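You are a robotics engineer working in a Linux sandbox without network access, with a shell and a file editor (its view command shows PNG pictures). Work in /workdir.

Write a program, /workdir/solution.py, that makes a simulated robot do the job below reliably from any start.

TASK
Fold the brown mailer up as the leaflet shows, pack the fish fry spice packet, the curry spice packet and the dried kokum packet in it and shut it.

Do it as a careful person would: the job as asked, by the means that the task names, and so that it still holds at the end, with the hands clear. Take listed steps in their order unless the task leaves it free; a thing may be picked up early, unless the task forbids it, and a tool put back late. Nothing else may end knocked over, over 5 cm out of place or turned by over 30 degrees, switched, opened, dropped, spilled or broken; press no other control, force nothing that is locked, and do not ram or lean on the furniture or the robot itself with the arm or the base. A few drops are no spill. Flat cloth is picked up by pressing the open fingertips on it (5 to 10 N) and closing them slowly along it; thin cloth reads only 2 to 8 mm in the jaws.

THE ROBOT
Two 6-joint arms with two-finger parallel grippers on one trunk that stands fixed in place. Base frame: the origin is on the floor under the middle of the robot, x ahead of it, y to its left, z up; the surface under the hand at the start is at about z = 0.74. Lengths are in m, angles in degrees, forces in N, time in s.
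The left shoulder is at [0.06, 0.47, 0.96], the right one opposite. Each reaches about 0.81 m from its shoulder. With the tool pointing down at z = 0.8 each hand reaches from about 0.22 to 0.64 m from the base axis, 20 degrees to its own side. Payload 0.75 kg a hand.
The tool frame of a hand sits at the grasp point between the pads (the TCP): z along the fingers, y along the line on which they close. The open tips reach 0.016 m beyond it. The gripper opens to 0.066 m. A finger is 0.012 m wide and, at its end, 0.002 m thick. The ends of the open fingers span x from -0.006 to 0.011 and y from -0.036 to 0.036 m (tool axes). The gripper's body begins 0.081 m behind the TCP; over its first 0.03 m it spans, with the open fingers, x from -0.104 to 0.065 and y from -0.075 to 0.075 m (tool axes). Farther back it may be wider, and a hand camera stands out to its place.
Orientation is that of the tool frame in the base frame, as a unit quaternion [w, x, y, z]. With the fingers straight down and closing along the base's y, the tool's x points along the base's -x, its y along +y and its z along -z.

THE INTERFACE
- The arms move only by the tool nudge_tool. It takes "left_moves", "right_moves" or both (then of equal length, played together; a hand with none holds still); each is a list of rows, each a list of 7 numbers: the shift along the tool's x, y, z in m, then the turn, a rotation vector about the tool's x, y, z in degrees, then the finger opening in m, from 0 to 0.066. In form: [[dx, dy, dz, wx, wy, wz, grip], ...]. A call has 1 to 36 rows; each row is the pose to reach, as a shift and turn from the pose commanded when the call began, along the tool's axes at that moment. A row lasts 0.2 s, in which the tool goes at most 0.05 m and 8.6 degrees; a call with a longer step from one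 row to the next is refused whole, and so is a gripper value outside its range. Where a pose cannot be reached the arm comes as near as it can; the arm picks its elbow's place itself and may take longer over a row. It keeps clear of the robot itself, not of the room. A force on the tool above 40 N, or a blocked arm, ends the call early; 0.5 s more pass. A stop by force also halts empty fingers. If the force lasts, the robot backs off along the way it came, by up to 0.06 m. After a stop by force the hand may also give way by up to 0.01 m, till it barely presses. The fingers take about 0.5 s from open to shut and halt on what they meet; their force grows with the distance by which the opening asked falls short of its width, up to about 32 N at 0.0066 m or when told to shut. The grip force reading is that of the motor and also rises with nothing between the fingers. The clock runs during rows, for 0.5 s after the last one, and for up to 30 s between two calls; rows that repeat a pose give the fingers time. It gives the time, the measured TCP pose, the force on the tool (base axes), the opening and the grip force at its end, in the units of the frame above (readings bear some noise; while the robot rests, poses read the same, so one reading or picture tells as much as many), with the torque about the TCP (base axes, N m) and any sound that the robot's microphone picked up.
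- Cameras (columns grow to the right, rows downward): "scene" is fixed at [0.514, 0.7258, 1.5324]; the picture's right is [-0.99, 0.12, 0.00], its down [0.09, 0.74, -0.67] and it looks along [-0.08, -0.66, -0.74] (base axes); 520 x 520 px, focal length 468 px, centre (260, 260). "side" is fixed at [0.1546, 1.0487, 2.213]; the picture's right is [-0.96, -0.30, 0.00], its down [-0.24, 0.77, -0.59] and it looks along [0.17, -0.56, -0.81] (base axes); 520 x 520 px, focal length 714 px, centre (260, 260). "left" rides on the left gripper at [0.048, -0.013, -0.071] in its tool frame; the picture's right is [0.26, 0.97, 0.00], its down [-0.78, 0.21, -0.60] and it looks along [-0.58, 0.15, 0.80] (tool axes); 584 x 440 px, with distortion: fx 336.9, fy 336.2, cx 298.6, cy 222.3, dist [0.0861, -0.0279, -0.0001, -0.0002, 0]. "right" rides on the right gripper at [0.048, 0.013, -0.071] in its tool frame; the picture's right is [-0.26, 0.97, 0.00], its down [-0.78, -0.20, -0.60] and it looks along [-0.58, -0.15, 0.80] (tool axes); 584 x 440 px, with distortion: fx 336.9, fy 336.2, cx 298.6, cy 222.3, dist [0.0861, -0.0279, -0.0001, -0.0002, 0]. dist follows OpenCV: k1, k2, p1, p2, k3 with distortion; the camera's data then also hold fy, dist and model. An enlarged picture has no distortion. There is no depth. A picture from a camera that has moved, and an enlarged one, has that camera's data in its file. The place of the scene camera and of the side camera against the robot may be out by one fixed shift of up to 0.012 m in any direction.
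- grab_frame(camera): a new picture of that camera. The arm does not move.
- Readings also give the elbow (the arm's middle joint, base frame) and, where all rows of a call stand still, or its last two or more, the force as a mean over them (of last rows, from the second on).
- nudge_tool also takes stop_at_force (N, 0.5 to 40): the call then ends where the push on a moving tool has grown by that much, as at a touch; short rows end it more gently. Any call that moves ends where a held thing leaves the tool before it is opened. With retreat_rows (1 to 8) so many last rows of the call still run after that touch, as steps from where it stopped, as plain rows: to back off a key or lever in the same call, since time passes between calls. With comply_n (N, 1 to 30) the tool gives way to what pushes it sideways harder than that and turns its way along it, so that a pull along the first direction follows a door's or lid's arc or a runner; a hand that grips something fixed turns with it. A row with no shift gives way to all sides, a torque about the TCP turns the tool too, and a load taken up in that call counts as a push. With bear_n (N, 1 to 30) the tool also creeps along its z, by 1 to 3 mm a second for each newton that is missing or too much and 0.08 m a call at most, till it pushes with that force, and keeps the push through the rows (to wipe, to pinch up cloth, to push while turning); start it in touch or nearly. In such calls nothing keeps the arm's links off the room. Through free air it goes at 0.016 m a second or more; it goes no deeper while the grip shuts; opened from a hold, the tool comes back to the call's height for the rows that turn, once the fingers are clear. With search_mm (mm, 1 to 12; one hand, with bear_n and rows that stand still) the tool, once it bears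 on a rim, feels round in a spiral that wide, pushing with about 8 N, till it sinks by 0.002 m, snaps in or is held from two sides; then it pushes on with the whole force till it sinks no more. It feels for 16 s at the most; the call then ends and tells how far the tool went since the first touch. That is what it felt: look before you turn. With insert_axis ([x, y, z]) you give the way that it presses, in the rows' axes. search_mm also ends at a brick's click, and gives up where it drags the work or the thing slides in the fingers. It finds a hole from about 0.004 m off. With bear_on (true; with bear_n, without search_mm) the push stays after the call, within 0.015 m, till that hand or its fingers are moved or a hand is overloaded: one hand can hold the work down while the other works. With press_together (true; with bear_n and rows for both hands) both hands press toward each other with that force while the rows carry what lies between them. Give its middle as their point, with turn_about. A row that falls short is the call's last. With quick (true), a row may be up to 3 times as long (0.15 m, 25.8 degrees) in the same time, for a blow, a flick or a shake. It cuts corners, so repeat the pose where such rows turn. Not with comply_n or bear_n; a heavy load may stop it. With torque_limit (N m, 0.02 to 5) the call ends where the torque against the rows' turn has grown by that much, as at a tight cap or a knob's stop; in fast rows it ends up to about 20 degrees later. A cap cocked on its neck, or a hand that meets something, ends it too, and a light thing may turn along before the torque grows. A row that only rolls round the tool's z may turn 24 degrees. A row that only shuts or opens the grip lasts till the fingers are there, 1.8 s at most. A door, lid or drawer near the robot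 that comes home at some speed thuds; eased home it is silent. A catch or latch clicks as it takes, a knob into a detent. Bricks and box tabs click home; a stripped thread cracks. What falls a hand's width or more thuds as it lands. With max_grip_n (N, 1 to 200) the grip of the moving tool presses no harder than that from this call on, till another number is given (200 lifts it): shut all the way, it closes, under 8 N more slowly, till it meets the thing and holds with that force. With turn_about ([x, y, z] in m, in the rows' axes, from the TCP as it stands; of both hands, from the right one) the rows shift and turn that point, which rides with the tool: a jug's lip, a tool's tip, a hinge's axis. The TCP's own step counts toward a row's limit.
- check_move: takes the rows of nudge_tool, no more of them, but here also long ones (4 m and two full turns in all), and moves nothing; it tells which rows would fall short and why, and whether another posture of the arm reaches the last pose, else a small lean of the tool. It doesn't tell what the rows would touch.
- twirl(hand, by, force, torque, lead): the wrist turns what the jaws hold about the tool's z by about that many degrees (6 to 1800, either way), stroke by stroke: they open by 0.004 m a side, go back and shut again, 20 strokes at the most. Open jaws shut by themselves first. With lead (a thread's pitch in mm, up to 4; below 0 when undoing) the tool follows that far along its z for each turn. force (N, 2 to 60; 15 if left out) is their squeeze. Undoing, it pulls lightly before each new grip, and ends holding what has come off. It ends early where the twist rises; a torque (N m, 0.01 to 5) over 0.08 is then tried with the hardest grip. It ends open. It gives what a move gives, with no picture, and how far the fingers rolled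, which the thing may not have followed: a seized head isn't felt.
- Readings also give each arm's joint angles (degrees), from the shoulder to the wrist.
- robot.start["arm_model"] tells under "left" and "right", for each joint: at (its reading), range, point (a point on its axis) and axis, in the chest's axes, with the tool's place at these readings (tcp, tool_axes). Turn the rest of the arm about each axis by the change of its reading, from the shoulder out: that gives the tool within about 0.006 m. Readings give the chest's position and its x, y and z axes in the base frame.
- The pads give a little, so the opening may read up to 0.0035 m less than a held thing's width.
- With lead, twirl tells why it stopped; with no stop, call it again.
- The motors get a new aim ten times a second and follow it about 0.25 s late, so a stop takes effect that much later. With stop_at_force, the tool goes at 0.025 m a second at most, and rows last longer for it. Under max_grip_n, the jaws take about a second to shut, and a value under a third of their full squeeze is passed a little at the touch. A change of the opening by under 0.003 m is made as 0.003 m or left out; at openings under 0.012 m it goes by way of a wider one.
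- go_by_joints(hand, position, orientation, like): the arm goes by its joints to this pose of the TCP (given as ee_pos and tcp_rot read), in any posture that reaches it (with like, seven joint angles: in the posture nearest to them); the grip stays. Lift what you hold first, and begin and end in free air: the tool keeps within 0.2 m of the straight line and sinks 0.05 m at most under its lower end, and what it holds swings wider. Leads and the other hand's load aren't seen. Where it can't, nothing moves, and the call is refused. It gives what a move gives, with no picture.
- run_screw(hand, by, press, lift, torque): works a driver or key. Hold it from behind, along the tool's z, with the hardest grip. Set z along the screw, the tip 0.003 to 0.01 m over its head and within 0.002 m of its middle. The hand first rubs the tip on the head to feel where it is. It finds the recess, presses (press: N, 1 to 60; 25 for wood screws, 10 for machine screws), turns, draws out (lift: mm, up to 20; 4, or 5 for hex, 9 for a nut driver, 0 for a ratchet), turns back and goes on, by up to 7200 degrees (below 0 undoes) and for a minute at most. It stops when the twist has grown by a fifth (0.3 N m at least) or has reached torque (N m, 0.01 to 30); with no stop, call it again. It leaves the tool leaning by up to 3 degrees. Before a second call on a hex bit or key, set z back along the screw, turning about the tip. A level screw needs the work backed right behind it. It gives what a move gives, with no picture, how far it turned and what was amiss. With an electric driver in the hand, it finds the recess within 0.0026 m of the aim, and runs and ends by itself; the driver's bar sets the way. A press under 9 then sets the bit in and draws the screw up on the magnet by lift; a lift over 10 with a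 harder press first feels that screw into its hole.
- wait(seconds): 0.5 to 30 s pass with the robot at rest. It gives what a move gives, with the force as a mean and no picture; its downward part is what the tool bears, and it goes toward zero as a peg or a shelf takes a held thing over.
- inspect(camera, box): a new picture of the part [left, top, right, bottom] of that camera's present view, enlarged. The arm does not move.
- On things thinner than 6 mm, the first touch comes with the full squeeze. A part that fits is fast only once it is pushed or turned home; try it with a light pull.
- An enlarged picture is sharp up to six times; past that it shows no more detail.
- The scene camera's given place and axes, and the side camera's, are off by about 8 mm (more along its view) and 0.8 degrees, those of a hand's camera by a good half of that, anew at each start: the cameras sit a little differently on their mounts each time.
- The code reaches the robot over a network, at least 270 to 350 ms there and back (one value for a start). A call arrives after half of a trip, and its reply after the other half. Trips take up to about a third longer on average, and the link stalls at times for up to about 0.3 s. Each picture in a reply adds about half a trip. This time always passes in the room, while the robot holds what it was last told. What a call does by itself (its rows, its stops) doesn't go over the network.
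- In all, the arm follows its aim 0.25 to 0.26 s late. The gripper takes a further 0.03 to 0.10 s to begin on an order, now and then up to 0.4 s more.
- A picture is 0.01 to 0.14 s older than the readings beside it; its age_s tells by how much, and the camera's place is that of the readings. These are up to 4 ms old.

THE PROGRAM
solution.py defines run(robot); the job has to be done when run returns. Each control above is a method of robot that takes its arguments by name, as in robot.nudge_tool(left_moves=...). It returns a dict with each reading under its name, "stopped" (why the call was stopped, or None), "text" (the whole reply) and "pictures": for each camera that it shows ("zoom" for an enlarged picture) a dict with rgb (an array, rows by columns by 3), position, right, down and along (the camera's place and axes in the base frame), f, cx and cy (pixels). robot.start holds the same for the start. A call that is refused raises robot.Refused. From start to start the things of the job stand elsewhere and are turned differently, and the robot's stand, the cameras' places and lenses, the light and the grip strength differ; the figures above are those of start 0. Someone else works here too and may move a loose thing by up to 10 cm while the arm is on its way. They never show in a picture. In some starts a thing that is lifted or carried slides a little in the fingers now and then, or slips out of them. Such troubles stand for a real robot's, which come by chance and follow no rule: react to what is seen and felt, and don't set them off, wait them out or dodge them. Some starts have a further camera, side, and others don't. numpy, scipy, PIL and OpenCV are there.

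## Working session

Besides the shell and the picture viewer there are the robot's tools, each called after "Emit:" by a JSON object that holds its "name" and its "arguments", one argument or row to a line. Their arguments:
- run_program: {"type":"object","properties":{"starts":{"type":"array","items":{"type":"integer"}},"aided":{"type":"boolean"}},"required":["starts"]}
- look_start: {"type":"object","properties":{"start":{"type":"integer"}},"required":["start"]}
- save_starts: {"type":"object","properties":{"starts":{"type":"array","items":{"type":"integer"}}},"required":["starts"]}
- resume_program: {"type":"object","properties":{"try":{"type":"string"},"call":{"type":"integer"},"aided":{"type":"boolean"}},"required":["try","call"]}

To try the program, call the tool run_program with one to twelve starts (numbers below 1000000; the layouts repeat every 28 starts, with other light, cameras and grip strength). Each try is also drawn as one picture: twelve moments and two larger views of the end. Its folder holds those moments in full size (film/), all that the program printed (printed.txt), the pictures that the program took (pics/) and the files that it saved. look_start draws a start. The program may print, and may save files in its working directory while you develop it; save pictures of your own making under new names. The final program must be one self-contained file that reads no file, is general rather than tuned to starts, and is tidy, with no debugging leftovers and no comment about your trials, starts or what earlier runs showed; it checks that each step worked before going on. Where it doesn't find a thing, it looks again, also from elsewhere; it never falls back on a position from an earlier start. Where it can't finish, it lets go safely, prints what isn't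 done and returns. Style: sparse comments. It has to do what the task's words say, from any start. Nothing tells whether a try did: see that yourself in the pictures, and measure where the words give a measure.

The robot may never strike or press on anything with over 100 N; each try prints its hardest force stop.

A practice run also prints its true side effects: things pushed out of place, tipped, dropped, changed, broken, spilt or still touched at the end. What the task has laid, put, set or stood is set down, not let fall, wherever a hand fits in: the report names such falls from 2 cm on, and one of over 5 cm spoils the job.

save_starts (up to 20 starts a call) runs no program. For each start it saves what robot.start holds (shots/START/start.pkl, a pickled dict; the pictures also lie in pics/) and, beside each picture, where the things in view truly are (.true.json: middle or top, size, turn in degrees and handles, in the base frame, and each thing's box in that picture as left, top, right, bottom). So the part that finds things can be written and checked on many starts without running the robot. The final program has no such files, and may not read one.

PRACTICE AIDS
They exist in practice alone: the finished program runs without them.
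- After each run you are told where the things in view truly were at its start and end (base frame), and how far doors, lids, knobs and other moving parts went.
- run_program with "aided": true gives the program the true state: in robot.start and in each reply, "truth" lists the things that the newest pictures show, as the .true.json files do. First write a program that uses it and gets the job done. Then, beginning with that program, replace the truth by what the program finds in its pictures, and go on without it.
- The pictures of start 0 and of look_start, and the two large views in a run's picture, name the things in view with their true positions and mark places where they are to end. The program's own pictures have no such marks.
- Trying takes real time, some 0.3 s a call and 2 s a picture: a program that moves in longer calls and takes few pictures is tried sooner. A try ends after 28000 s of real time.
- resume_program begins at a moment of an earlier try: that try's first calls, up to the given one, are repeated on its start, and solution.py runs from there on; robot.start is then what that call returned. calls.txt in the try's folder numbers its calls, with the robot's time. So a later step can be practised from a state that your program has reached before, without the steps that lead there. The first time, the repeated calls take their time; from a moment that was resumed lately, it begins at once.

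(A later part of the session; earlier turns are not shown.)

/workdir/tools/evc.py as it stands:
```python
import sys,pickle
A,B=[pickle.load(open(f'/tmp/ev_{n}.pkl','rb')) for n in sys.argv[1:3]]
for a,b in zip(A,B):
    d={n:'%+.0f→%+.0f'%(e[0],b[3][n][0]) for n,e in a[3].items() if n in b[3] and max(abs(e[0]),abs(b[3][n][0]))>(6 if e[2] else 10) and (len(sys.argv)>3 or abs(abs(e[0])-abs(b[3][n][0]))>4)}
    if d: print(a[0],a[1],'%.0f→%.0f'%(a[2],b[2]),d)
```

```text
truly, at the end (base frame, m): brown mailer middle [0.319, 0.115, 0.741], turned -88.0 degrees; fish fry spice packet middle [0.317, 0.116, 0.751], turned -89.0 degrees; brown mailer inside top [0.323, 0.115, 0.743], turned -88.0 degrees; curry spice packet middle [0.318, 0.11, 0.767], turned -88.0 degrees; dried kokum packet middle [0.319, 0.114, 0.783], turned -88.0 degrees; brown mailer left wall top middle [0.316, 0.215, 0.814], turned to 90.9 degrees (shut 90.0, open 0.0); brown mailer left outer wall middle [0.316, 0.219, 0.778], turned to 89.6 degrees (shut 90.0, open 0.0); brown mailer left lid wing middle [0.319, 0.206, 0.786], turned to 93.4 degrees (shut 90.0, open 0.0); brown mailer left front ear middle [0.287, 0.214, 0.777], turned to 89.5 degrees (shut 90.0, open 0.0); brown mailer left inner wall middle [0.316, 0.211, 0.779], turned to 88.5 degrees (shut 90.0, open 0.0); brown mailer left back ear middle [0.344, 0.216, 0.776], turned to 89.5 degrees (shut 90.0, open 0.0); brown mailer right wall top middle [0.322, 0.015, 0.814], turned to 93.5 degrees (shut 90.0, open 0.0); brown mailer right outer wall middle [0.322, 0.012, 0.778], turned to 89.6 degrees (shut 90.0, open 0.0); brown mailer right front ear middle [0.293, 0.014, 0.777], turned to 89.5 degrees (shut 90.0, open 0.0); brown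 mailer lid middle [0.319, 0.115, 0.812], turned to 91.4 degrees (shut 90.0, open 0.0); brown mailer right inner wall middle [0.322, 0.019, 0.778], turned to 85.9 degrees (shut 90.0, open 0.0)
truly, parts that move: brown mailer front wall turns from 90 (shut) to 0 (open) degrees: -0 at the start, -0 to 136.2 on the way, 89.3 at the end; brown mailer right front ear turns from 90 (shut) to 0 (open) degrees: -0 at the start, -11 to 172 on the way, 89.5 at the end; brown mailer right outer wall turns from 90 (shut) to 0 (open) degrees: -0 at the start, -0 to 90.3 on the way, 89.6 at the end; brown mailer left front ear turns from 90 (shut) to 0 (open) degrees: -0 at the start, -2.9 to 172 on the way, 89.5 at the end; brown mailer right wall top turns from 90 (shut) to 0 (open) degrees: 0 at the start, -0.2 to 98.9 on the way, 93.5 at the end; brown mailer back wall turns from 90 (shut) to 0 (open) degrees: -0 at the start, -0 to 151 on the way, 91 at the end; brown mailer right back ear turns from 90 (shut) to 0 (open) degrees: 0 at the start, -37.9 to 172 on the way, 89.5 at the end; brown mailer left outer wall turns from 90 (shut) to 0 (open) degrees: -0 at the start, -0 to 90.4 on the way, 89.6 at the end

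start 62: the program ran to its end; ended at 680 s after 350 calls; force stops 0; side effects: none; picture: runs/088_start62/film.png
truly, at the start (base frame, m): brown mailer middle [0.376, 0.271, 0.741], turned -112.0 degrees; fish fry spice packet middle [0.43, -0.269, 0.752], turned -79.0 degrees; brown mailer inside top [0.38, 0.27, 0.743], turned -112.0 degrees; curry spice packet middle [0.524, -0.255, 0.752], turned -86.0 degrees; dried kokum packet middle [0.618, -0.241, 0.752], turned -80.0 degrees; brown mailer right wall top middle [0.309, 0.104, 0.741], turned to 0.0 degrees (shut 90.0, open 0.0); brown mailer right inner wall middle [0.295, 0.068, 0.741], turned to 0.0 degrees (shut 90.0, open 0.0); brown mailer right outer wall middle [0.324, 0.141, 0.741], turned to -0.0 degrees (shut 90.0, open 0.0); brown mailer right front ear middle [0.25, 0.189, 0.741], turned to -0.0 degrees (shut 90.0, open 0.0); narrow parcel tray middle [0.524, -0.255, 0.745], turned -82.0 degrees; brown mailer right back ear middle [0.411, 0.125, 0.741], turned to 0.0 degrees (shut 90.0, open 0.0); brown mailer right lid wing middle [0.493, 0.096, 0.741], turned to 0.0 degrees (shut 90.0, open 0.0); brown mailer front wall middle [0.294, 0.304, 0.741], turned to 0.0 degrees (shut 90.0, open 0.0); brown mailer back wall middle [0.458, 0.238, 0.741], turned to -0.0 degrees (shut 90.0, open 0.0); brown mailer lid middle [0.538, 0.206, 0.741], turned to -0.0 degrees (shut 90.0, open 0.0)
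truly, at the end (base frame, m): brown mailer middle [0.328, 0.112, 0.741], turned -87.0 degrees; fish fry spice packet middle [0.325, 0.117, 0.751], turned -87.0 degrees; brown mailer inside top [0.332, 0.113, 0.743], turned -87.0 degrees; curry spice packet middle [0.328, 0.112, 0.767], turned -86.0 degrees; dried kokum packet middle [0.327, 0.112, 0.783], turned -87.0 degrees; brown mailer left wall top middle [0.322, 0.212, 0.814], turned to 92.7 degrees (shut 90.0, open 0.0); brown mailer left outer wall middle [0.322, 0.216, 0.778], turned to 89.6 degrees (shut 90.0, open 0.0); brown mailer left lid wing middle [0.325, 0.203, 0.786], turned to 93.8 degrees (shut 90.0, open 0.0); brown mailer left front ear middle [0.293, 0.211, 0.777], turned to 89.5 degrees (shut 90.0, open 0.0); brown mailer left inner wall middle [0.322, 0.209, 0.779], turned to 86.8 degrees (shut 90.0, open 0.0); brown mailer left back ear middle [0.35, 0.214, 0.776], turned to 89.5 degrees (shut 90.0, open 0.0); brown mailer right wall top middle [0.333, 0.012, 0.814], turned to 94.2 degrees (shut 90.0, open 0.0); brown mailer right outer wall middle [0.333, 0.009, 0.778], turned to 89.6 degrees (shut 90.0, open 0.0); brown mailer right front ear middle [0.304, 0.011, 0.777], turned to 89.5 degrees (shut 90.0, open 0.0); brown mailer right inner wall middle [0.333, 0.016, 0.778], turned to 85.2 degrees (shut 90.0, open 0.0); brown mailer right lid wing middle [0.335, 0.023, 0.786], turned to 94.8 degrees (shut 90.0, open 0.0)
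truly, parts that move: brown mailer right wall top turns from 90 (shut) to 0 (open) degrees: 0 at the start, -0.1 to 99 on the way, 94.2 at the end; brown mailer right inner wall turns from 90 (shut) to 0 (open) degrees: 0 at the start, 0 to 111 on the way, 85.2 at the end; brown mailer right outer wall turns from 90 (shut) to 0 (open) degrees: -0 at the start, -0 to 90.3 on the way, 89.6 at the end; brown mailer right front ear turns from 90 (shut) to 0 (open) degrees: -0 at the start, -24.5 to 172 on the way, 89.5 at the end; brown mailer right back ear turns from 90 (shut) to 0 (open) degrees: 0 at the start, -37.9 to 172 on the way, 89.5 at the end; brown mailer right lid wing turns from 90 (shut) to 0 (open) degrees: 0 at the start, -22.1 to 172 on the way, 94.8 at the end; brown mailer front wall turns from 90 (shut) to 0 (open) degrees: 0 at the start, 0 to 135.8 on the way, 89.3 at the end; brown mailer back wall turns from 90 (shut) to 0 (open) degrees: -0 at the start, -0 to 150.8 on the way, 91 at the end

start 63: the program ran to its end; ended at 695 s after 342 calls; force stops 0; side effects: none; picture: runs/088_start63/film.png
truly, at the start (base frame, m): brown mailer middle [0.33, 0.129, 0.741], turned -64.0 degrees; fish fry spice packet middle [0.418, -0.326, 0.752], turned -93.0 degrees; brown mailer inside top [0.334, 0.131, 0.743], turned -64.0 degrees; curry spice packet middle [0.512, -0.336, 0.752], turned -100.0 degrees; dried kokum packet middle [0.606, -0.346, 0.752], turned -94.0 degrees; narrow parcel tray middle [0.512, -0.336, 0.745], turned -96.0 degrees; brown mailer front wall middle [0.251, 0.09, 0.741], turned to -0.0 degrees (shut 90.0, open 0.0); brown mailer right front ear middle [0.306, -0.019, 0.741], turned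 to -0.0 degrees (shut 90.0, open 0.0); brown mailer right inner wall middle [0.426, -0.068, 0.741], turned to 0.0 degrees (shut 90.0, open 0.0); brown mailer right outer wall middle [0.392, 0.003, 0.741], turned to -0.0 degrees (shut 90.0, open 0.0); brown mailer left front ear middle [0.199, 0.201, 0.741], turned to -0.0 degrees (shut 90.0, open 0.0); brown mailer right wall top middle [0.409, -0.033, 0.741], turned to 0.0 degrees (shut 90.0, open 0.0); brown mailer back wall middle [0.41, 0.167, 0.741], turned to -0.0 degrees (shut 90.0, open 0.0); brown mailer right back ear middle [0.462, 0.056, 0.741], turned to 0.0 degrees (shut 90.0, open 0.0); brown mailer left outer wall middle [0.269, 0.255, 0.741], turned to -0.0 degrees (shut 90.0, open 0.0); brown mailer left back ear middle [0.354, 0.277, 0.741], turned to 0.0 degrees (shut 90.0, open 0.0)
truly, at the end (base frame, m): brown mailer middle [0.316, 0.109, 0.741], turned -85.0 degrees; fish fry spice packet middle [0.314, 0.119, 0.751], turned -83.0 degrees; brown mailer inside top [0.32, 0.11, 0.743], turned -85.0 degrees; curry spice packet middle [0.315, 0.112, 0.767], turned -85.0 degrees; dried kokum packet middle [0.315, 0.111, 0.783], turned -86.0 degrees; brown mailer left wall top middle [0.308, 0.209, 0.814], turned to 92.9 degrees (shut 90.0, open 0.0); brown mailer left outer wall middle [0.307, 0.213, 0.778], turned to 89.6 degrees (shut 90.0, open 0.0); brown mailer left lid wing middle [0.311, 0.2, 0.786], turned to 93.7 degrees (shut 90.0, open 0.0); brown mailer left inner wall middle [0.308, 0.205, 0.779], turned to 86.6 degrees (shut 90.0, open 0.0); brown mailer left front ear middle [0.279, 0.207, 0.777], turned to 89.5 degrees (shut 90.0, open 0.0); brown mailer left back ear middle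 [0.335, 0.211, 0.776], turned to 89.5 degrees (shut 90.0, open 0.0); brown mailer right wall top middle [0.324, 0.01, 0.814], turned to 93.7 degrees (shut 90.0, open 0.0); brown mailer right outer wall middle [0.324, 0.006, 0.778], turned to 89.6 degrees (shut 90.0, open 0.0); brown mailer right front ear middle [0.295, 0.007, 0.777], turned to 89.5 degrees (shut 90.0, open 0.0); brown mailer right inner wall middle [0.324, 0.013, 0.778], turned to 85.7 degrees (shut 90.0, open 0.0); brown mailer right lid wing middle [0.326, 0.019, 0.786], turned to 92.9 degrees (shut 90.0, open 0.0)
truly, parts that move: brown mailer front wall turns from 90 (shut) to 0 (open) degrees: -0 at the start, -0 to 132.9 on the way, 89.3 at the end; brown mailer right front ear turns from 90 (shut) to 0 (open) degrees: -0 at the start, -31.3 to 172 on the way, 89.5 at the end; brown mailer right inner wall turns from 90 (shut) to 0 (open) degrees: 0 at the start, 0 to 110.8 on the way, 85.7 at the end; brown mailer right outer wall turns from 90 (shut) to 0 (open) degrees: -0 at the start, -0 to 90.3 on the way, 89.6 at the end; brown mailer left front ear turns from 90 (shut) to 0 (open) degrees: -0 at the start, -0 to 172 on the way, 89.5 at the end; brown mailer right wall top turns from 90 (shut) to 0 (open) degrees: 0 at the start, -0.1 to 98.9 on the way, 93.7 at the end; brown mailer back wall turns from 90 (shut) to 0 (open) degrees: -0 at the start, -0 to 150.9 on the way, 91 at the end; brown mailer right back ear turns from 90 (shut) to 0 (open) degrees: 0 at the start, -39.5 to 172 on the way, 89.5 at the end

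start 64: the program ran to its end; ended at 757 s after 390 calls; force stops 0; side effects: none; picture: runs/088_start64/film.png
truly, at the start (base frame, m): brown mailer middle [0.392, 0.277, 0.741], turned -99.0 degrees; fish fry spice packet middle [0.44, -0.265, 0.752], turned 13.0 degrees; brown mailer inside top [0.396, 0.276, 0.743], turned -99.0 degrees; curry spice packet middle [0.424, -0.172, 0.752], turned 6.0 degrees; dried kokum packet middle [0.407, -0.078, 0.752], turned 12.0 degrees; brown mailer back wall middle [0.479, 0.263, 0.741], turned to -0.0 degrees (shut 90.0, open 0.0); brown mailer left back ear middle [0.496, 0.385, 0.741], turned to 0.0 degrees (shut 90.0, open 0.0); brown mailer lid middle [0.564, 0.25, 0.741], turned to -0.0 degrees (shut 90.0, open 0.0); brown mailer left outer wall middle [0.413, 0.415, 0.741], turned to -0.0 degrees (shut 90.0, open 0.0); brown mailer left lid wing middle [0.581, 0.368, 0.741], turned to 0.0 degrees (shut 90.0, open 0.0); brown mailer left wall top middle [0.419, 0.454, 0.741], turned to 0.0 degrees (shut 90.0, open 0.0); brown mailer front wall middle [0.305, 0.29, 0.741], turned to -0.0 degrees (shut 90.0, open 0.0); brown mailer right back ear middle [0.459, 0.142, 0.741], turned to 0.0 degrees (shut 90.0, open 0.0); narrow parcel tray middle [0.424, -0.172, 0.745], turned 10.0 degrees; brown mailer left front ear middle [0.325, 0.411, 0.741], turned to -0.0 degrees (shut 90.0, open 0.0); brown mailer right inner wall middle [0.359, 0.06, 0.741], turned to 0.0 degrees (shut 90.0, open 0.0)
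truly, at the end (base frame, m): brown mailer middle [0.317, 0.117, 0.741], turned -88.0 degrees; fish fry spice packet middle [0.314, 0.124, 0.751], turned 93.0 degrees; brown mailer inside top [0.321, 0.117, 0.743], turned -88.0 degrees; curry spice packet middle [0.317, 0.117, 0.767], turned 92.0 degrees; dried kokum packet middle [0.316, 0.118, 0.783], turned 93.0 degrees; brown mailer left wall top middle [0.313, 0.217, 0.814], turned to 92.4 degrees (shut 90.0, open 0.0); brown mailer left outer wall middle [0.313, 0.22, 0.778], turned to 89.6 degrees (shut 90.0, open 0.0); brown mailer left front ear middle [0.284, 0.216, 0.777], turned to 89.5 degrees (shut 90.0, open 0.0); brown mailer left lid wing middle [0.316, 0.207, 0.786], turned to 94.7 degrees (shut 90.0, open 0.0); brown mailer left inner wall middle [0.313, 0.213, 0.779], turned to 87.0 degrees (shut 90.0, open 0.0); brown mailer left back ear middle [0.341, 0.218, 0.776], turned to 89.5 degrees (shut 90.0, open 0.0); narrow parcel tray middle [0.424, -0.173, 0.745], turned 10.0 degrees; brown mailer right wall top middle [0.321, 0.017, 0.814], turned to 93.5 degrees (shut 90.0, open 0.0); brown mailer right outer wall middle [0.321, 0.013, 0.778], turned to 89.6 degrees (shut 90.0, open 0.0); brown mailer right front ear middle [0.292, 0.016, 0.777], turned to 89.5 degrees (shut 90.0, open 0.0); brown mailer right inner wall middle [0.321, 0.021, 0.778], turned to 85.9 degrees (shut 90.0, open 0.0)
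truly, parts that move: brown mailer back wall turns from 90 (shut) to 0 (open) degrees: -0 at the start, -0 to 150.5 on the way, 91 at the end; brown mailer left back ear turns from 90 (shut) to 0 (open) degrees: 0 at the start, -37.7 to 172 on the way, 89.5 at the end; brown mailer lid turns from 90 (shut) to 0 (open) degrees: -0 at the start, -61.5 to 91.5 on the way, 91.5 at the end; brown mailer left outer wall turns from 90 (shut) to 0 (open) degrees: -0 at the start, -0 to 90.4 on the way, 89.6 at the end; brown mailer left lid wing turns from 90 (shut) to 0 (open) degrees: 0 at the start, -19.8 to 172 on the way, 94.7 at the end; brown mailer left wall top turns from 90 (shut) to 0 (open) degrees: 0 at the start, -0.1 to 95.1 on the way, 92.4 at the end; brown mailer front wall turns from 90 (shut) to 0 (open) degrees: -0 at the start, -0 to 137.9 on the way, 89.3 at the end; brown mailer right back ear turns from 90 (shut) to 0 (open) degrees: 0 at the start, -37.7 to 172 on the way, 89.5 at the end

start 65: the program ran to its end; ended at 723 s after 358 calls; force stops 0; side effects: none; picture: runs/088_start65/film.png
truly, at the start (base frame, m): brown mailer middle [0.328, 0.069, 0.741], turned -105.0 degrees; fish fry spice packet middle [0.421, -0.37, 0.752], turned -52.0 degrees; brown mailer inside top [0.332, 0.068, 0.743], turned -105.0 degrees; curry spice packet middle [0.499, -0.316, 0.752], turned -59.0 degrees; dried kokum packet middle [0.577, -0.261, 0.752], turned -53.0 degrees; brown mailer back wall middle [0.413, 0.046, 0.741], turned to -0.0 degrees (shut 90.0, open 0.0); brown mailer front wall middle [0.244, 0.092, 0.741], turned to -0.0 degrees (shut 90.0, open 0.0); brown mailer right back ear middle [0.379, -0.072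, 0.741], turned to 0.0 degrees (shut 90.0, open 0.0); brown mailer right outer wall middle [0.291, -0.066, 0.741], turned to -0.0 degrees (shut 90.0, open 0.0); brown mailer left back ear middle [0.444, 0.165, 0.741], turned to 0.0 degrees (shut 90.0, open 0.0); brown mailer left outer wall middle [0.365, 0.204, 0.741], turned to -0.0 degrees (shut 90.0, open 0.0); brown mailer lid middle [0.496, 0.023, 0.741], turned to -0.0 degrees (shut 90.0, open 0.0); brown mailer right front ear middle [0.212, -0.026, 0.741], turned to -0.0 degrees (shut 90.0, open 0.0); brown mailer left front ear middle [0.277, 0.21, 0.741], turned to -0.0 degrees (shut 90.0, open 0.0); brown mailer right wall top middle [0.281, -0.104, 0.741], turned to 0.0 degrees (shut 90.0, open 0.0); brown mailer left wall top middle [0.376, 0.243, 0.741], turned to 0.0 degrees (shut 90.0, open 0.0)
truly, at the end (base frame, m): brown mailer middle [0.325, 0.115, 0.741], turned -86.0 degrees; fish fry spice packet middle [0.323, 0.123, 0.751], turned -85.0 degrees; brown mailer inside top [0.329, 0.115, 0.743], turned -86.0 degrees; curry spice packet middle [0.326, 0.116, 0.767], turned -86.0 degrees; dried kokum packet middle [0.323, 0.114, 0.783], turned -86.0 degrees; brown mailer left wall top middle [0.318, 0.215, 0.814], turned to 91.6 degrees (shut 90.0, open 0.0); brown mailer left outer wall middle [0.318, 0.218, 0.778], turned to 89.6 degrees (shut 90.0, open 0.0); brown mailer left lid wing middle [0.321, 0.205, 0.786], turned to 93.7 degrees (shut 90.0, open 0.0); brown mailer left inner wall middle [0.318, 0.211, 0.779], turned to 87.8 degrees (shut 90.0, open 0.0); brown mailer left front ear middle [0.289, 0.213, 0.777], turned to 89.5 degrees (shut 90.0, open 0.0); brown mailer left back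 ear middle [0.346, 0.217, 0.776], turned to 89.5 degrees (shut 90.0, open 0.0); brown mailer right wall top middle [0.331, 0.015, 0.814], turned to 93.9 degrees (shut 90.0, open 0.0); brown mailer right outer wall middle [0.331, 0.011, 0.778], turned to 89.6 degrees (shut 90.0, open 0.0); brown mailer right front ear middle [0.302, 0.013, 0.777], turned to 89.5 degrees (shut 90.0, open 0.0); brown mailer right lid wing middle [0.333, 0.024, 0.786], turned to 91.9 degrees (shut 90.0, open 0.0); brown mailer right inner wall middle [0.331, 0.019, 0.778], turned to 85.5 degrees (shut 90.0, open 0.0)
truly, parts that move: brown mailer back wall turns from 90 (shut) to 0 (open) degrees: -0 at the start, -0 to 150.3 on the way, 91 at the end; brown mailer front wall turns from 90 (shut) to 0 (open) degrees: -0 at the start, -0 to 132.6 on the way, 89.3 at the end; brown mailer right back ear turns from 90 (shut) to 0 (open) degrees: 0 at the start, -37.6 to 172 on the way, 89.5 at the end; brown mailer right outer wall turns from 90 (shut) to 0 (open) degrees: -0 at the start, -0 to 90.3 on the way, 89.6 at the end; brown mailer left back ear turns from 90 (shut) to 0 (open) degrees: 0 at the start, -37.5 to 172 on the way, 89.5 at the end; brown mailer left outer wall turns from 90 (shut) to 0 (open) degrees: -0 at the start, -0 to 90.4 on the way, 89.6 at the end; brown mailer lid turns from 90 (shut) to 0 (open) degrees: -0 at the start, -61.7 to 91.4 on the way, 91.4 at the end; brown mailer right front ear turns from 90 (shut) to 0 (open) degrees: -0 at the start, -11 to 172 on the way, 89.5 at the end

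start 66: the program ran to its end; ended at 702 s after 364 calls; force stops 0; side effects: none; picture: runs/088_start66/film.png
truly, at the start (base frame, m): brown mailer middle [0.337, 0.225, 0.741], turned -73.0 degrees; fish fry spice packet middle [0.3, -0.165, 0.752], turned -81.0 degrees; brown mailer inside top [0.341, 0.226, 0.743], turned -73.0 degrees; curry spice packet middle [0.395, -0.155, 0.752], turned -88.0 degrees; dried kokum packet middle [0.489, -0.146, 0.752], turned -82.0 degrees; brown mailer front wall middle [0.253, 0.199, 0.741], turned to -0.0 degrees (shut 90.0, open 0.0); brown mailer right front ear middle [0.29, 0.082, 0.741], turned to -0.0 degrees (shut 90.0, open 0.0); brown mailer right outer wall middle [0.378, 0.091, 0.741], turned to -0.0 degrees (shut 90.0, open 0.0); brown mailer back wall middle [0.421, 0.251, 0.741], turned to -0.0 degrees (shut 90.0, open 0.0); brown mailer right wall top middle [0.39, 0.053, 0.741], turned to 0.0 degrees (shut 90.0, open 0.0); narrow parcel tray middle [0.395, -0.155, 0.745], turned -84.0 degrees; brown mailer right back ear middle [0.456, 0.133, 0.741], turned to 0.0 degrees (shut 90.0, open 0.0); brown mailer right inner wall middle [0.401, 0.016, 0.741], turned to 0.0 degrees (shut 90.0, open 0.0); brown mailer left front ear middle [0.218, 0.317, 0.741], turned to -0.0 degrees (shut 90.0, open 0.0); brown mailer left outer wall middle [0.296, 0.359, 0.741], turned to -0.0 degrees (shut 90.0, open 0.0); brown mailer left back ear middle [0.384, 0.367, 0.741], turned to 0.0 degrees (shut 90.0, open 0.0)
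truly, at the end (base frame, m): brown mailer middle [0.322, 0.11, 0.741], turned -88.0 degrees; fish fry spice packet middle [0.32, 0.117, 0.751], turned -88.0 degrees; brown mailer inside top [0.326, 0.111, 0.743], turned -88.0 degrees; curry spice packet middle [0.319, 0.109, 0.767], turned -86.0 degrees; dried kokum packet middle [0.319, 0.11, 0.783], turned -88.0 degrees; brown mailer left wall top middle [0.319, 0.211, 0.814], turned to 91.7 degrees (shut 90.0, open 0.0); brown mailer left outer wall middle [0.318, 0.214, 0.778], turned to 89.6 degrees (shut 90.0, open 0.0); brown mailer left lid wing middle [0.321, 0.201, 0.786], turned to 93.4 degrees (shut 90.0, open 0.0); brown mailer left front ear middle [0.29, 0.209, 0.777], turned to 89.5 degrees (shut 90.0, open 0.0); narrow parcel tray middle [0.395, -0.155, 0.745], turned -84.0 degrees; brown mailer left inner wall middle [0.319, 0.207, 0.779], turned to 87.7 degrees (shut 90.0, open 0.0); brown mailer left back ear middle [0.347, 0.211, 0.776], turned to 89.5 degrees (shut 90.0, open 0.0); brown mailer right wall top middle [0.325, 0.01, 0.814], turned to 93.8 degrees (shut 90.0, open 0.0); brown mailer right outer wall middle [0.325, 0.007, 0.778], turned to 89.6 degrees (shut 90.0, open 0.0); brown mailer right front ear middle [0.296, 0.009, 0.777], turned to 89.5 degrees (shut 90.0, open 0.0); brown mailer right inner wall middle [0.325, 0.014, 0.778], turned to 85.6 degrees (shut 90.0, open 0.0)
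truly, parts that move: brown mailer front wall turns from 90 (shut) to 0 (open) degrees: -0 at the start, -0 to 134.9 on the way, 89.3 at the end; brown mailer right front ear turns from 90 (shut) to 0 (open) degrees: -0 at the start, -16.8 to 172 on the way, 89.5 at the end; brown mailer right outer wall turns from 90 (shut) to 0 (open) degrees: -0 at the start, -0 to 90.3 on the way, 89.6 at the end; brown mailer back wall turns from 90 (shut) to 0 (open) degrees: -0 at the start, -0 to 150.9 on the way, 91 at the end; brown mailer right wall top turns from 90 (shut) to 0 (open) degrees: 0 at the start, -0.2 to 99.1 on the way, 93.8 at the end; brown mailer right back ear turns from 90 (shut) to 0 (open) degrees: 0 at the start, -38.2 to 172 on the way, 89.5 at the end; brown mailer right inner wall turns from 90 (shut) to 0 (open) degrees: 0 at the start, 0 to 110.9 on the way, 85.6 at the end; brown mailer left front ear turns from 90 (shut) to 0 (open) degrees: -0 at the start, -0.7 to 172 on the way, 89.5 at the end

start 67: the program ran to its end; ended at 741 s after 373 calls; force stops 2, the hardest at 47 N; side effects: none; picture: runs/088_start67/film.png
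truly, at the start (base frame, m): brown mailer middle [0.342, 0.041, 0.741], turned -94.0 degrees; fish fry spice packet middle [0.364, -0.317, 0.752], turned -81.0 degrees; brown mailer inside top [0.346, 0.041, 0.743], turned -94.0 degrees; curry spice packet middle [0.459, -0.307, 0.752], turned -88.0 degrees; dried kokum packet middle [0.553, -0.296, 0.752], turned -82.0 degrees; brown mailer back wall middle [0.43, 0.034, 0.741], turned to -0.0 degrees (shut 90.0, open 0.0); brown mailer front wall middle [0.254, 0.048, 0.741], turned to -0.0 degrees (shut 90.0, open 0.0); brown mailer right outer wall middle [0.331, -0.099, 0.741], turned to -0.0 degrees (shut 90.0, open 0.0); brown mailer right back ear middle [0.419, -0.088, 0.741], turned to 0.0 degrees (shut 90.0, open 0.0); brown mailer left outer wall middle [0.353, 0.18, 0.741], turned to -0.0 degrees (shut 90.0, open 0.0); brown mailer right front ear middle [0.246, -0.075, 0.741], turned to -0.0 degrees (shut 90.0, open 0.0); brown mailer left back ear middle [0.438, 0.157, 0.741], turned to 0.0 degrees (shut 90.0, open 0.0); brown mailer left front ear middle [0.265, 0.17, 0.741], turned to -0.0 degrees (shut 90.0, open 0.0); brown mailer lid middle [0.516, 0.027, 0.741], turned to -0.0 degrees (shut 90.0, open 0.0); brown mailer right wall top middle [0.328, -0.138, 0.741], turned to 0.0 degrees (shut 90.0, open 0.0); narrow parcel tray middle [0.459, -0.307, 0.745], turned -84.0 degrees
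truly, at the end (base frame, m): brown mailer middle [0.324, 0.11, 0.741], turned -87.0 degrees; fish fry spice packet middle [0.328, 0.119, 0.751], turned -86.0 degrees; brown mailer inside top [0.328, 0.11, 0.743], turned -87.0 degrees; curry spice packet middle [0.328, 0.108, 0.767], turned -87.0 degrees; dried kokum packet middle [0.327, 0.11, 0.783], turned -88.0 degrees; brown mailer left wall top middle [0.319, 0.21, 0.814], turned to 91.4 degrees (shut 90.0, open 0.0); brown mailer left outer wall middle [0.319, 0.213, 0.778], turned to 89.6 degrees (shut 90.0, open 0.0); brown mailer left lid wing middle [0.322, 0.201, 0.786], turned to 93.3 degrees (shut 90.0, open 0.0); brown mailer left front ear middle [0.29, 0.209, 0.777], turned to 89.5 degrees (shut 90.0, open 0.0); brown mailer left inner wall middle [0.319, 0.206, 0.779], turned to 88.0 degrees (shut 90.0, open 0.0); brown mailer left back ear middle [0.347, 0.212, 0.776], turned to 89.5 degrees (shut 90.0, open 0.0); brown mailer right wall top middle [0.33, 0.01, 0.814], turned to 93.7 degrees (shut 90.0, open 0.0); narrow parcel tray middle [0.459, -0.307, 0.745], turned -84.0 degrees; brown mailer right outer wall middle [0.33, 0.007, 0.778], turned to 89.6 degrees (shut 90.0, open 0.0); brown mailer right front ear middle [0.301, 0.009, 0.777], turned to 89.5 degrees (shut 90.0, open 0.0); brown mailer right inner wall middle [0.329, 0.014, 0.778], turned to 85.7 degrees (shut 90.0, open 0.0)
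truly, parts that move: brown mailer back wall turns from 90 (shut) to 0 (open) degrees: -0 at the start, -0 to 150.9 on the way, 91 at the end; brown mailer front wall turns from 90 (shut) to 0 (open) degrees: -0 at the start, -0 to 137.1 on the way, 89.3 at the end; brown mailer right outer wall turns from 90 (shut) to 0 (open) degrees: -0 at the start, -0 to 90.3 on the way, 89.6 at the end; brown mailer right back ear turns from 90 (shut) to 0 (open) degrees: 0 at the start, -42.3 to 172 on the way, 89.5 at the end; brown mailer left outer wall turns from 90 (shut) to 0 (open) degrees: -0 at the start, -0 to 90.4 on the way, 89.6 at the end; brown mailer right front ear turns from 90 (shut) to 0 (open) degrees: -0 at the start, -8.5 to 172 on the way, 89.5 at the end; brown mailer left back ear turns from 90 (shut) to 0 (open) degrees: 0 at the start, -37.2 to 172 on the way, 89.5 at the end; brown mailer left front ear turns from 90 (shut) to 0 (open) degrees: -0 at the start, -4.7 to 172 on the way, 89.5 at the end
TROUBLE a move was cut short
TROUBLE a move was cut short
```

```bash
cd /workdir && cp -r src old/src_088 && ls && wc -l src/*.py && cat mk.sh && ./sm 088 2>&1 | cut -c1-260 | head -80
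```

```text
lg
mk.sh
n2
nt
old
pics
runs
shots
sm
sn
solution.py
src
start0
tools
view
zm
  304 src/a_core.py
   52 src/b_model.py
  387 src/c_sight.py
   58 src/d_packets.py
  869 src/m_steps.py
   15 src/n_run.py
   89 src/z_dev.py
 1774 total
#!/usr/bin/env python3
# ./mk.sh [stop=STAGE] [from=RUNPREFIX:CHECKPOINT[:STAGE]]
import sys,glob,pickle,base64,ast
if sys.argv[1:]==['final']:
    import re
    s=''.join(l for f in sorted(glob.glob('/workdir/src/[a-x]*.py')) for l in open(f) if not l.rstrip().endswith('#dev'))
    s=re.sub(r'\n\n\n(    def )',r'\n\n\1',s); ast.parse(s)
    assert not re.search(r'\b(note|say|zoom|mark|BEFORE|SHOTS|terr)\b|self\.m\(',s),re.findall(r'.*\b(?:note|say|zoom|mark|BEFORE|SHOTS|terr)\b.*',s)
    open('/workdir/solution.py','w').write(s); print(s.count('\n'),'lines'); sys.exit()
o=dict(a.split('=') for a in sys.argv[1:]); s=''.join(open(f).read() for f in sorted(glob.glob('/workdir/src/*.py'))); R=None
if 'from' in o:
    r,c,*st=o['from'].split(':'); d=sorted(glob.glob(f'/workdir/runs/{r}*'))[-1]; b=pickle.load(open(d+'/check.pkl','rb'))[c]; R=((st or [c])[0],base64.b64encode(b).decode()); print('resume',d.split('/')[-1],'call',pickle.loads(b)['n'])
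s+=f'TRIES={o.get("tries",2)}\nSTOP={o.get("stop")!r}\nRESUME={R!r}\n'; ast.parse(s); open('/workdir/solution.py','w').write(s)
088_start13 ('end', 677) left_wing:29
088_start38 ('end', 754) trouble1:16 front_wall1:68 left_ears1:25 left_side1:29 left_latch1:30 left_wing:29
     TROUBLE a move was cut short [('front_wall', 1104), ('sweep_front', 1084), ('go', 201), ('go', 294), ('play', 289)]
088_start53 ('end', 713) pack:116 left_wing:30
088_start6 ('end', 910) back_wall:157 front_wall:98 left_side:60 left_latch:92 trouble1:15 hold_front1:15 left_side1:28 left_latch1:35 left_wing:31
     TROUBLE the left side wall does not latch [('left_latch', 1286), ('latch', 1258)]
088_start60 ('end', 673) left_wing:29
088_start61 ('end', 672) left_wing:30
088_start62 ('end', 680) left_wing:29
088_start63 ('end', 695) left_wing:31
088_start64 ('end', 756) pack:153 left_wing:29
088_start65 ('end', 722) left_wing:32
088_start66 ('end', 701) back_wall:156 left_wing:28
088_start67 ('end', 741) trouble1:15 back_wall1:13 trouble2:16 back_wall2:55 front_wall2:83 hold_front2:9 left_ears2:26 left_side2:29 left_latch2:31 left_wing:30
     TROUBLE a move was cut short [('back_wall', 1048), ('set_back', 1030), ('bring', 937), ('slide', 922), ('play', 289)]
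     TROUBLE a move was cut short [('back_wall', 1048), ('set_back', 1030), ('bring', 937), ('slide', 922), ('play', 289)]
```

```bash
cd /workdir && cat /tmp/ev.log | tail -30; python3 tools/evc.py base v2 2>&1 | tail -20; ps aux | grep python | head
```

```text
v2 626 looks, score 116, error mean 1.70, >6: 197; guessed mean 2.56 >6: 48 >12: 20; 392 s
base 626 looks, score 112, error mean 1.85, >6: 221; guessed mean 2.86 >6: 49 >12: 25; 376 s
v5 626 looks, score 118, error mean 1.79, >6: 211; guessed mean 2.90 >6: 52 >12: 23; 405 s
087_start37 40 78→85 {'lwing': '+9→+15'}
087_start37 44 41→46 {'tuck': '+1→+7'}
087_start38 7 35→40 {'lwing': '-27→+2'}
087_start38 42 92→90 {'rtop': '-12→-2', 'rin': '+11→+1'}
087_start38 44 117→110 {'rtop': '+9→+4'}
087_start38 50 73→80 {'tuck': '-9→-4'}
087_start38 57 33→33 {'tuck': '+8→+17'}
087_start43 21 146→140 {'lwing': '+30→+23'}
087_start43 44 96→91 {'rwing': '+10→-40'}
087_start47 28 123→139 {'ltop': '-25→+12', 'lin': '+24→-11'}
087_start48 17 122→141 {'lwing': '+26→-1'}
087_start48 38 101→98 {'lwing': '+16→-1'}
087_start48 41 110→111 {'rwing': '+70→+5'}
087_start53 13 141→151 {'lwing': '+13→-3'}
087_start53 18 136→113 {'lwing': '+25→+3'}
087_start53 27 129→134 {'lwing': '+18→+10'}
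087_start53 43 105→123 {'lwing': '+13→+20'}
087_start53 46 131→130 {'rwing': '+67→-1'}
087_start6 18 120→133 {'lwing': '+13→+2'}
087_start6 35 111→109 {'rin': '+18→+27'}
agent    18529  0.0  0.0   4320  2616 ?        S    17:19   0:00 grep python
```

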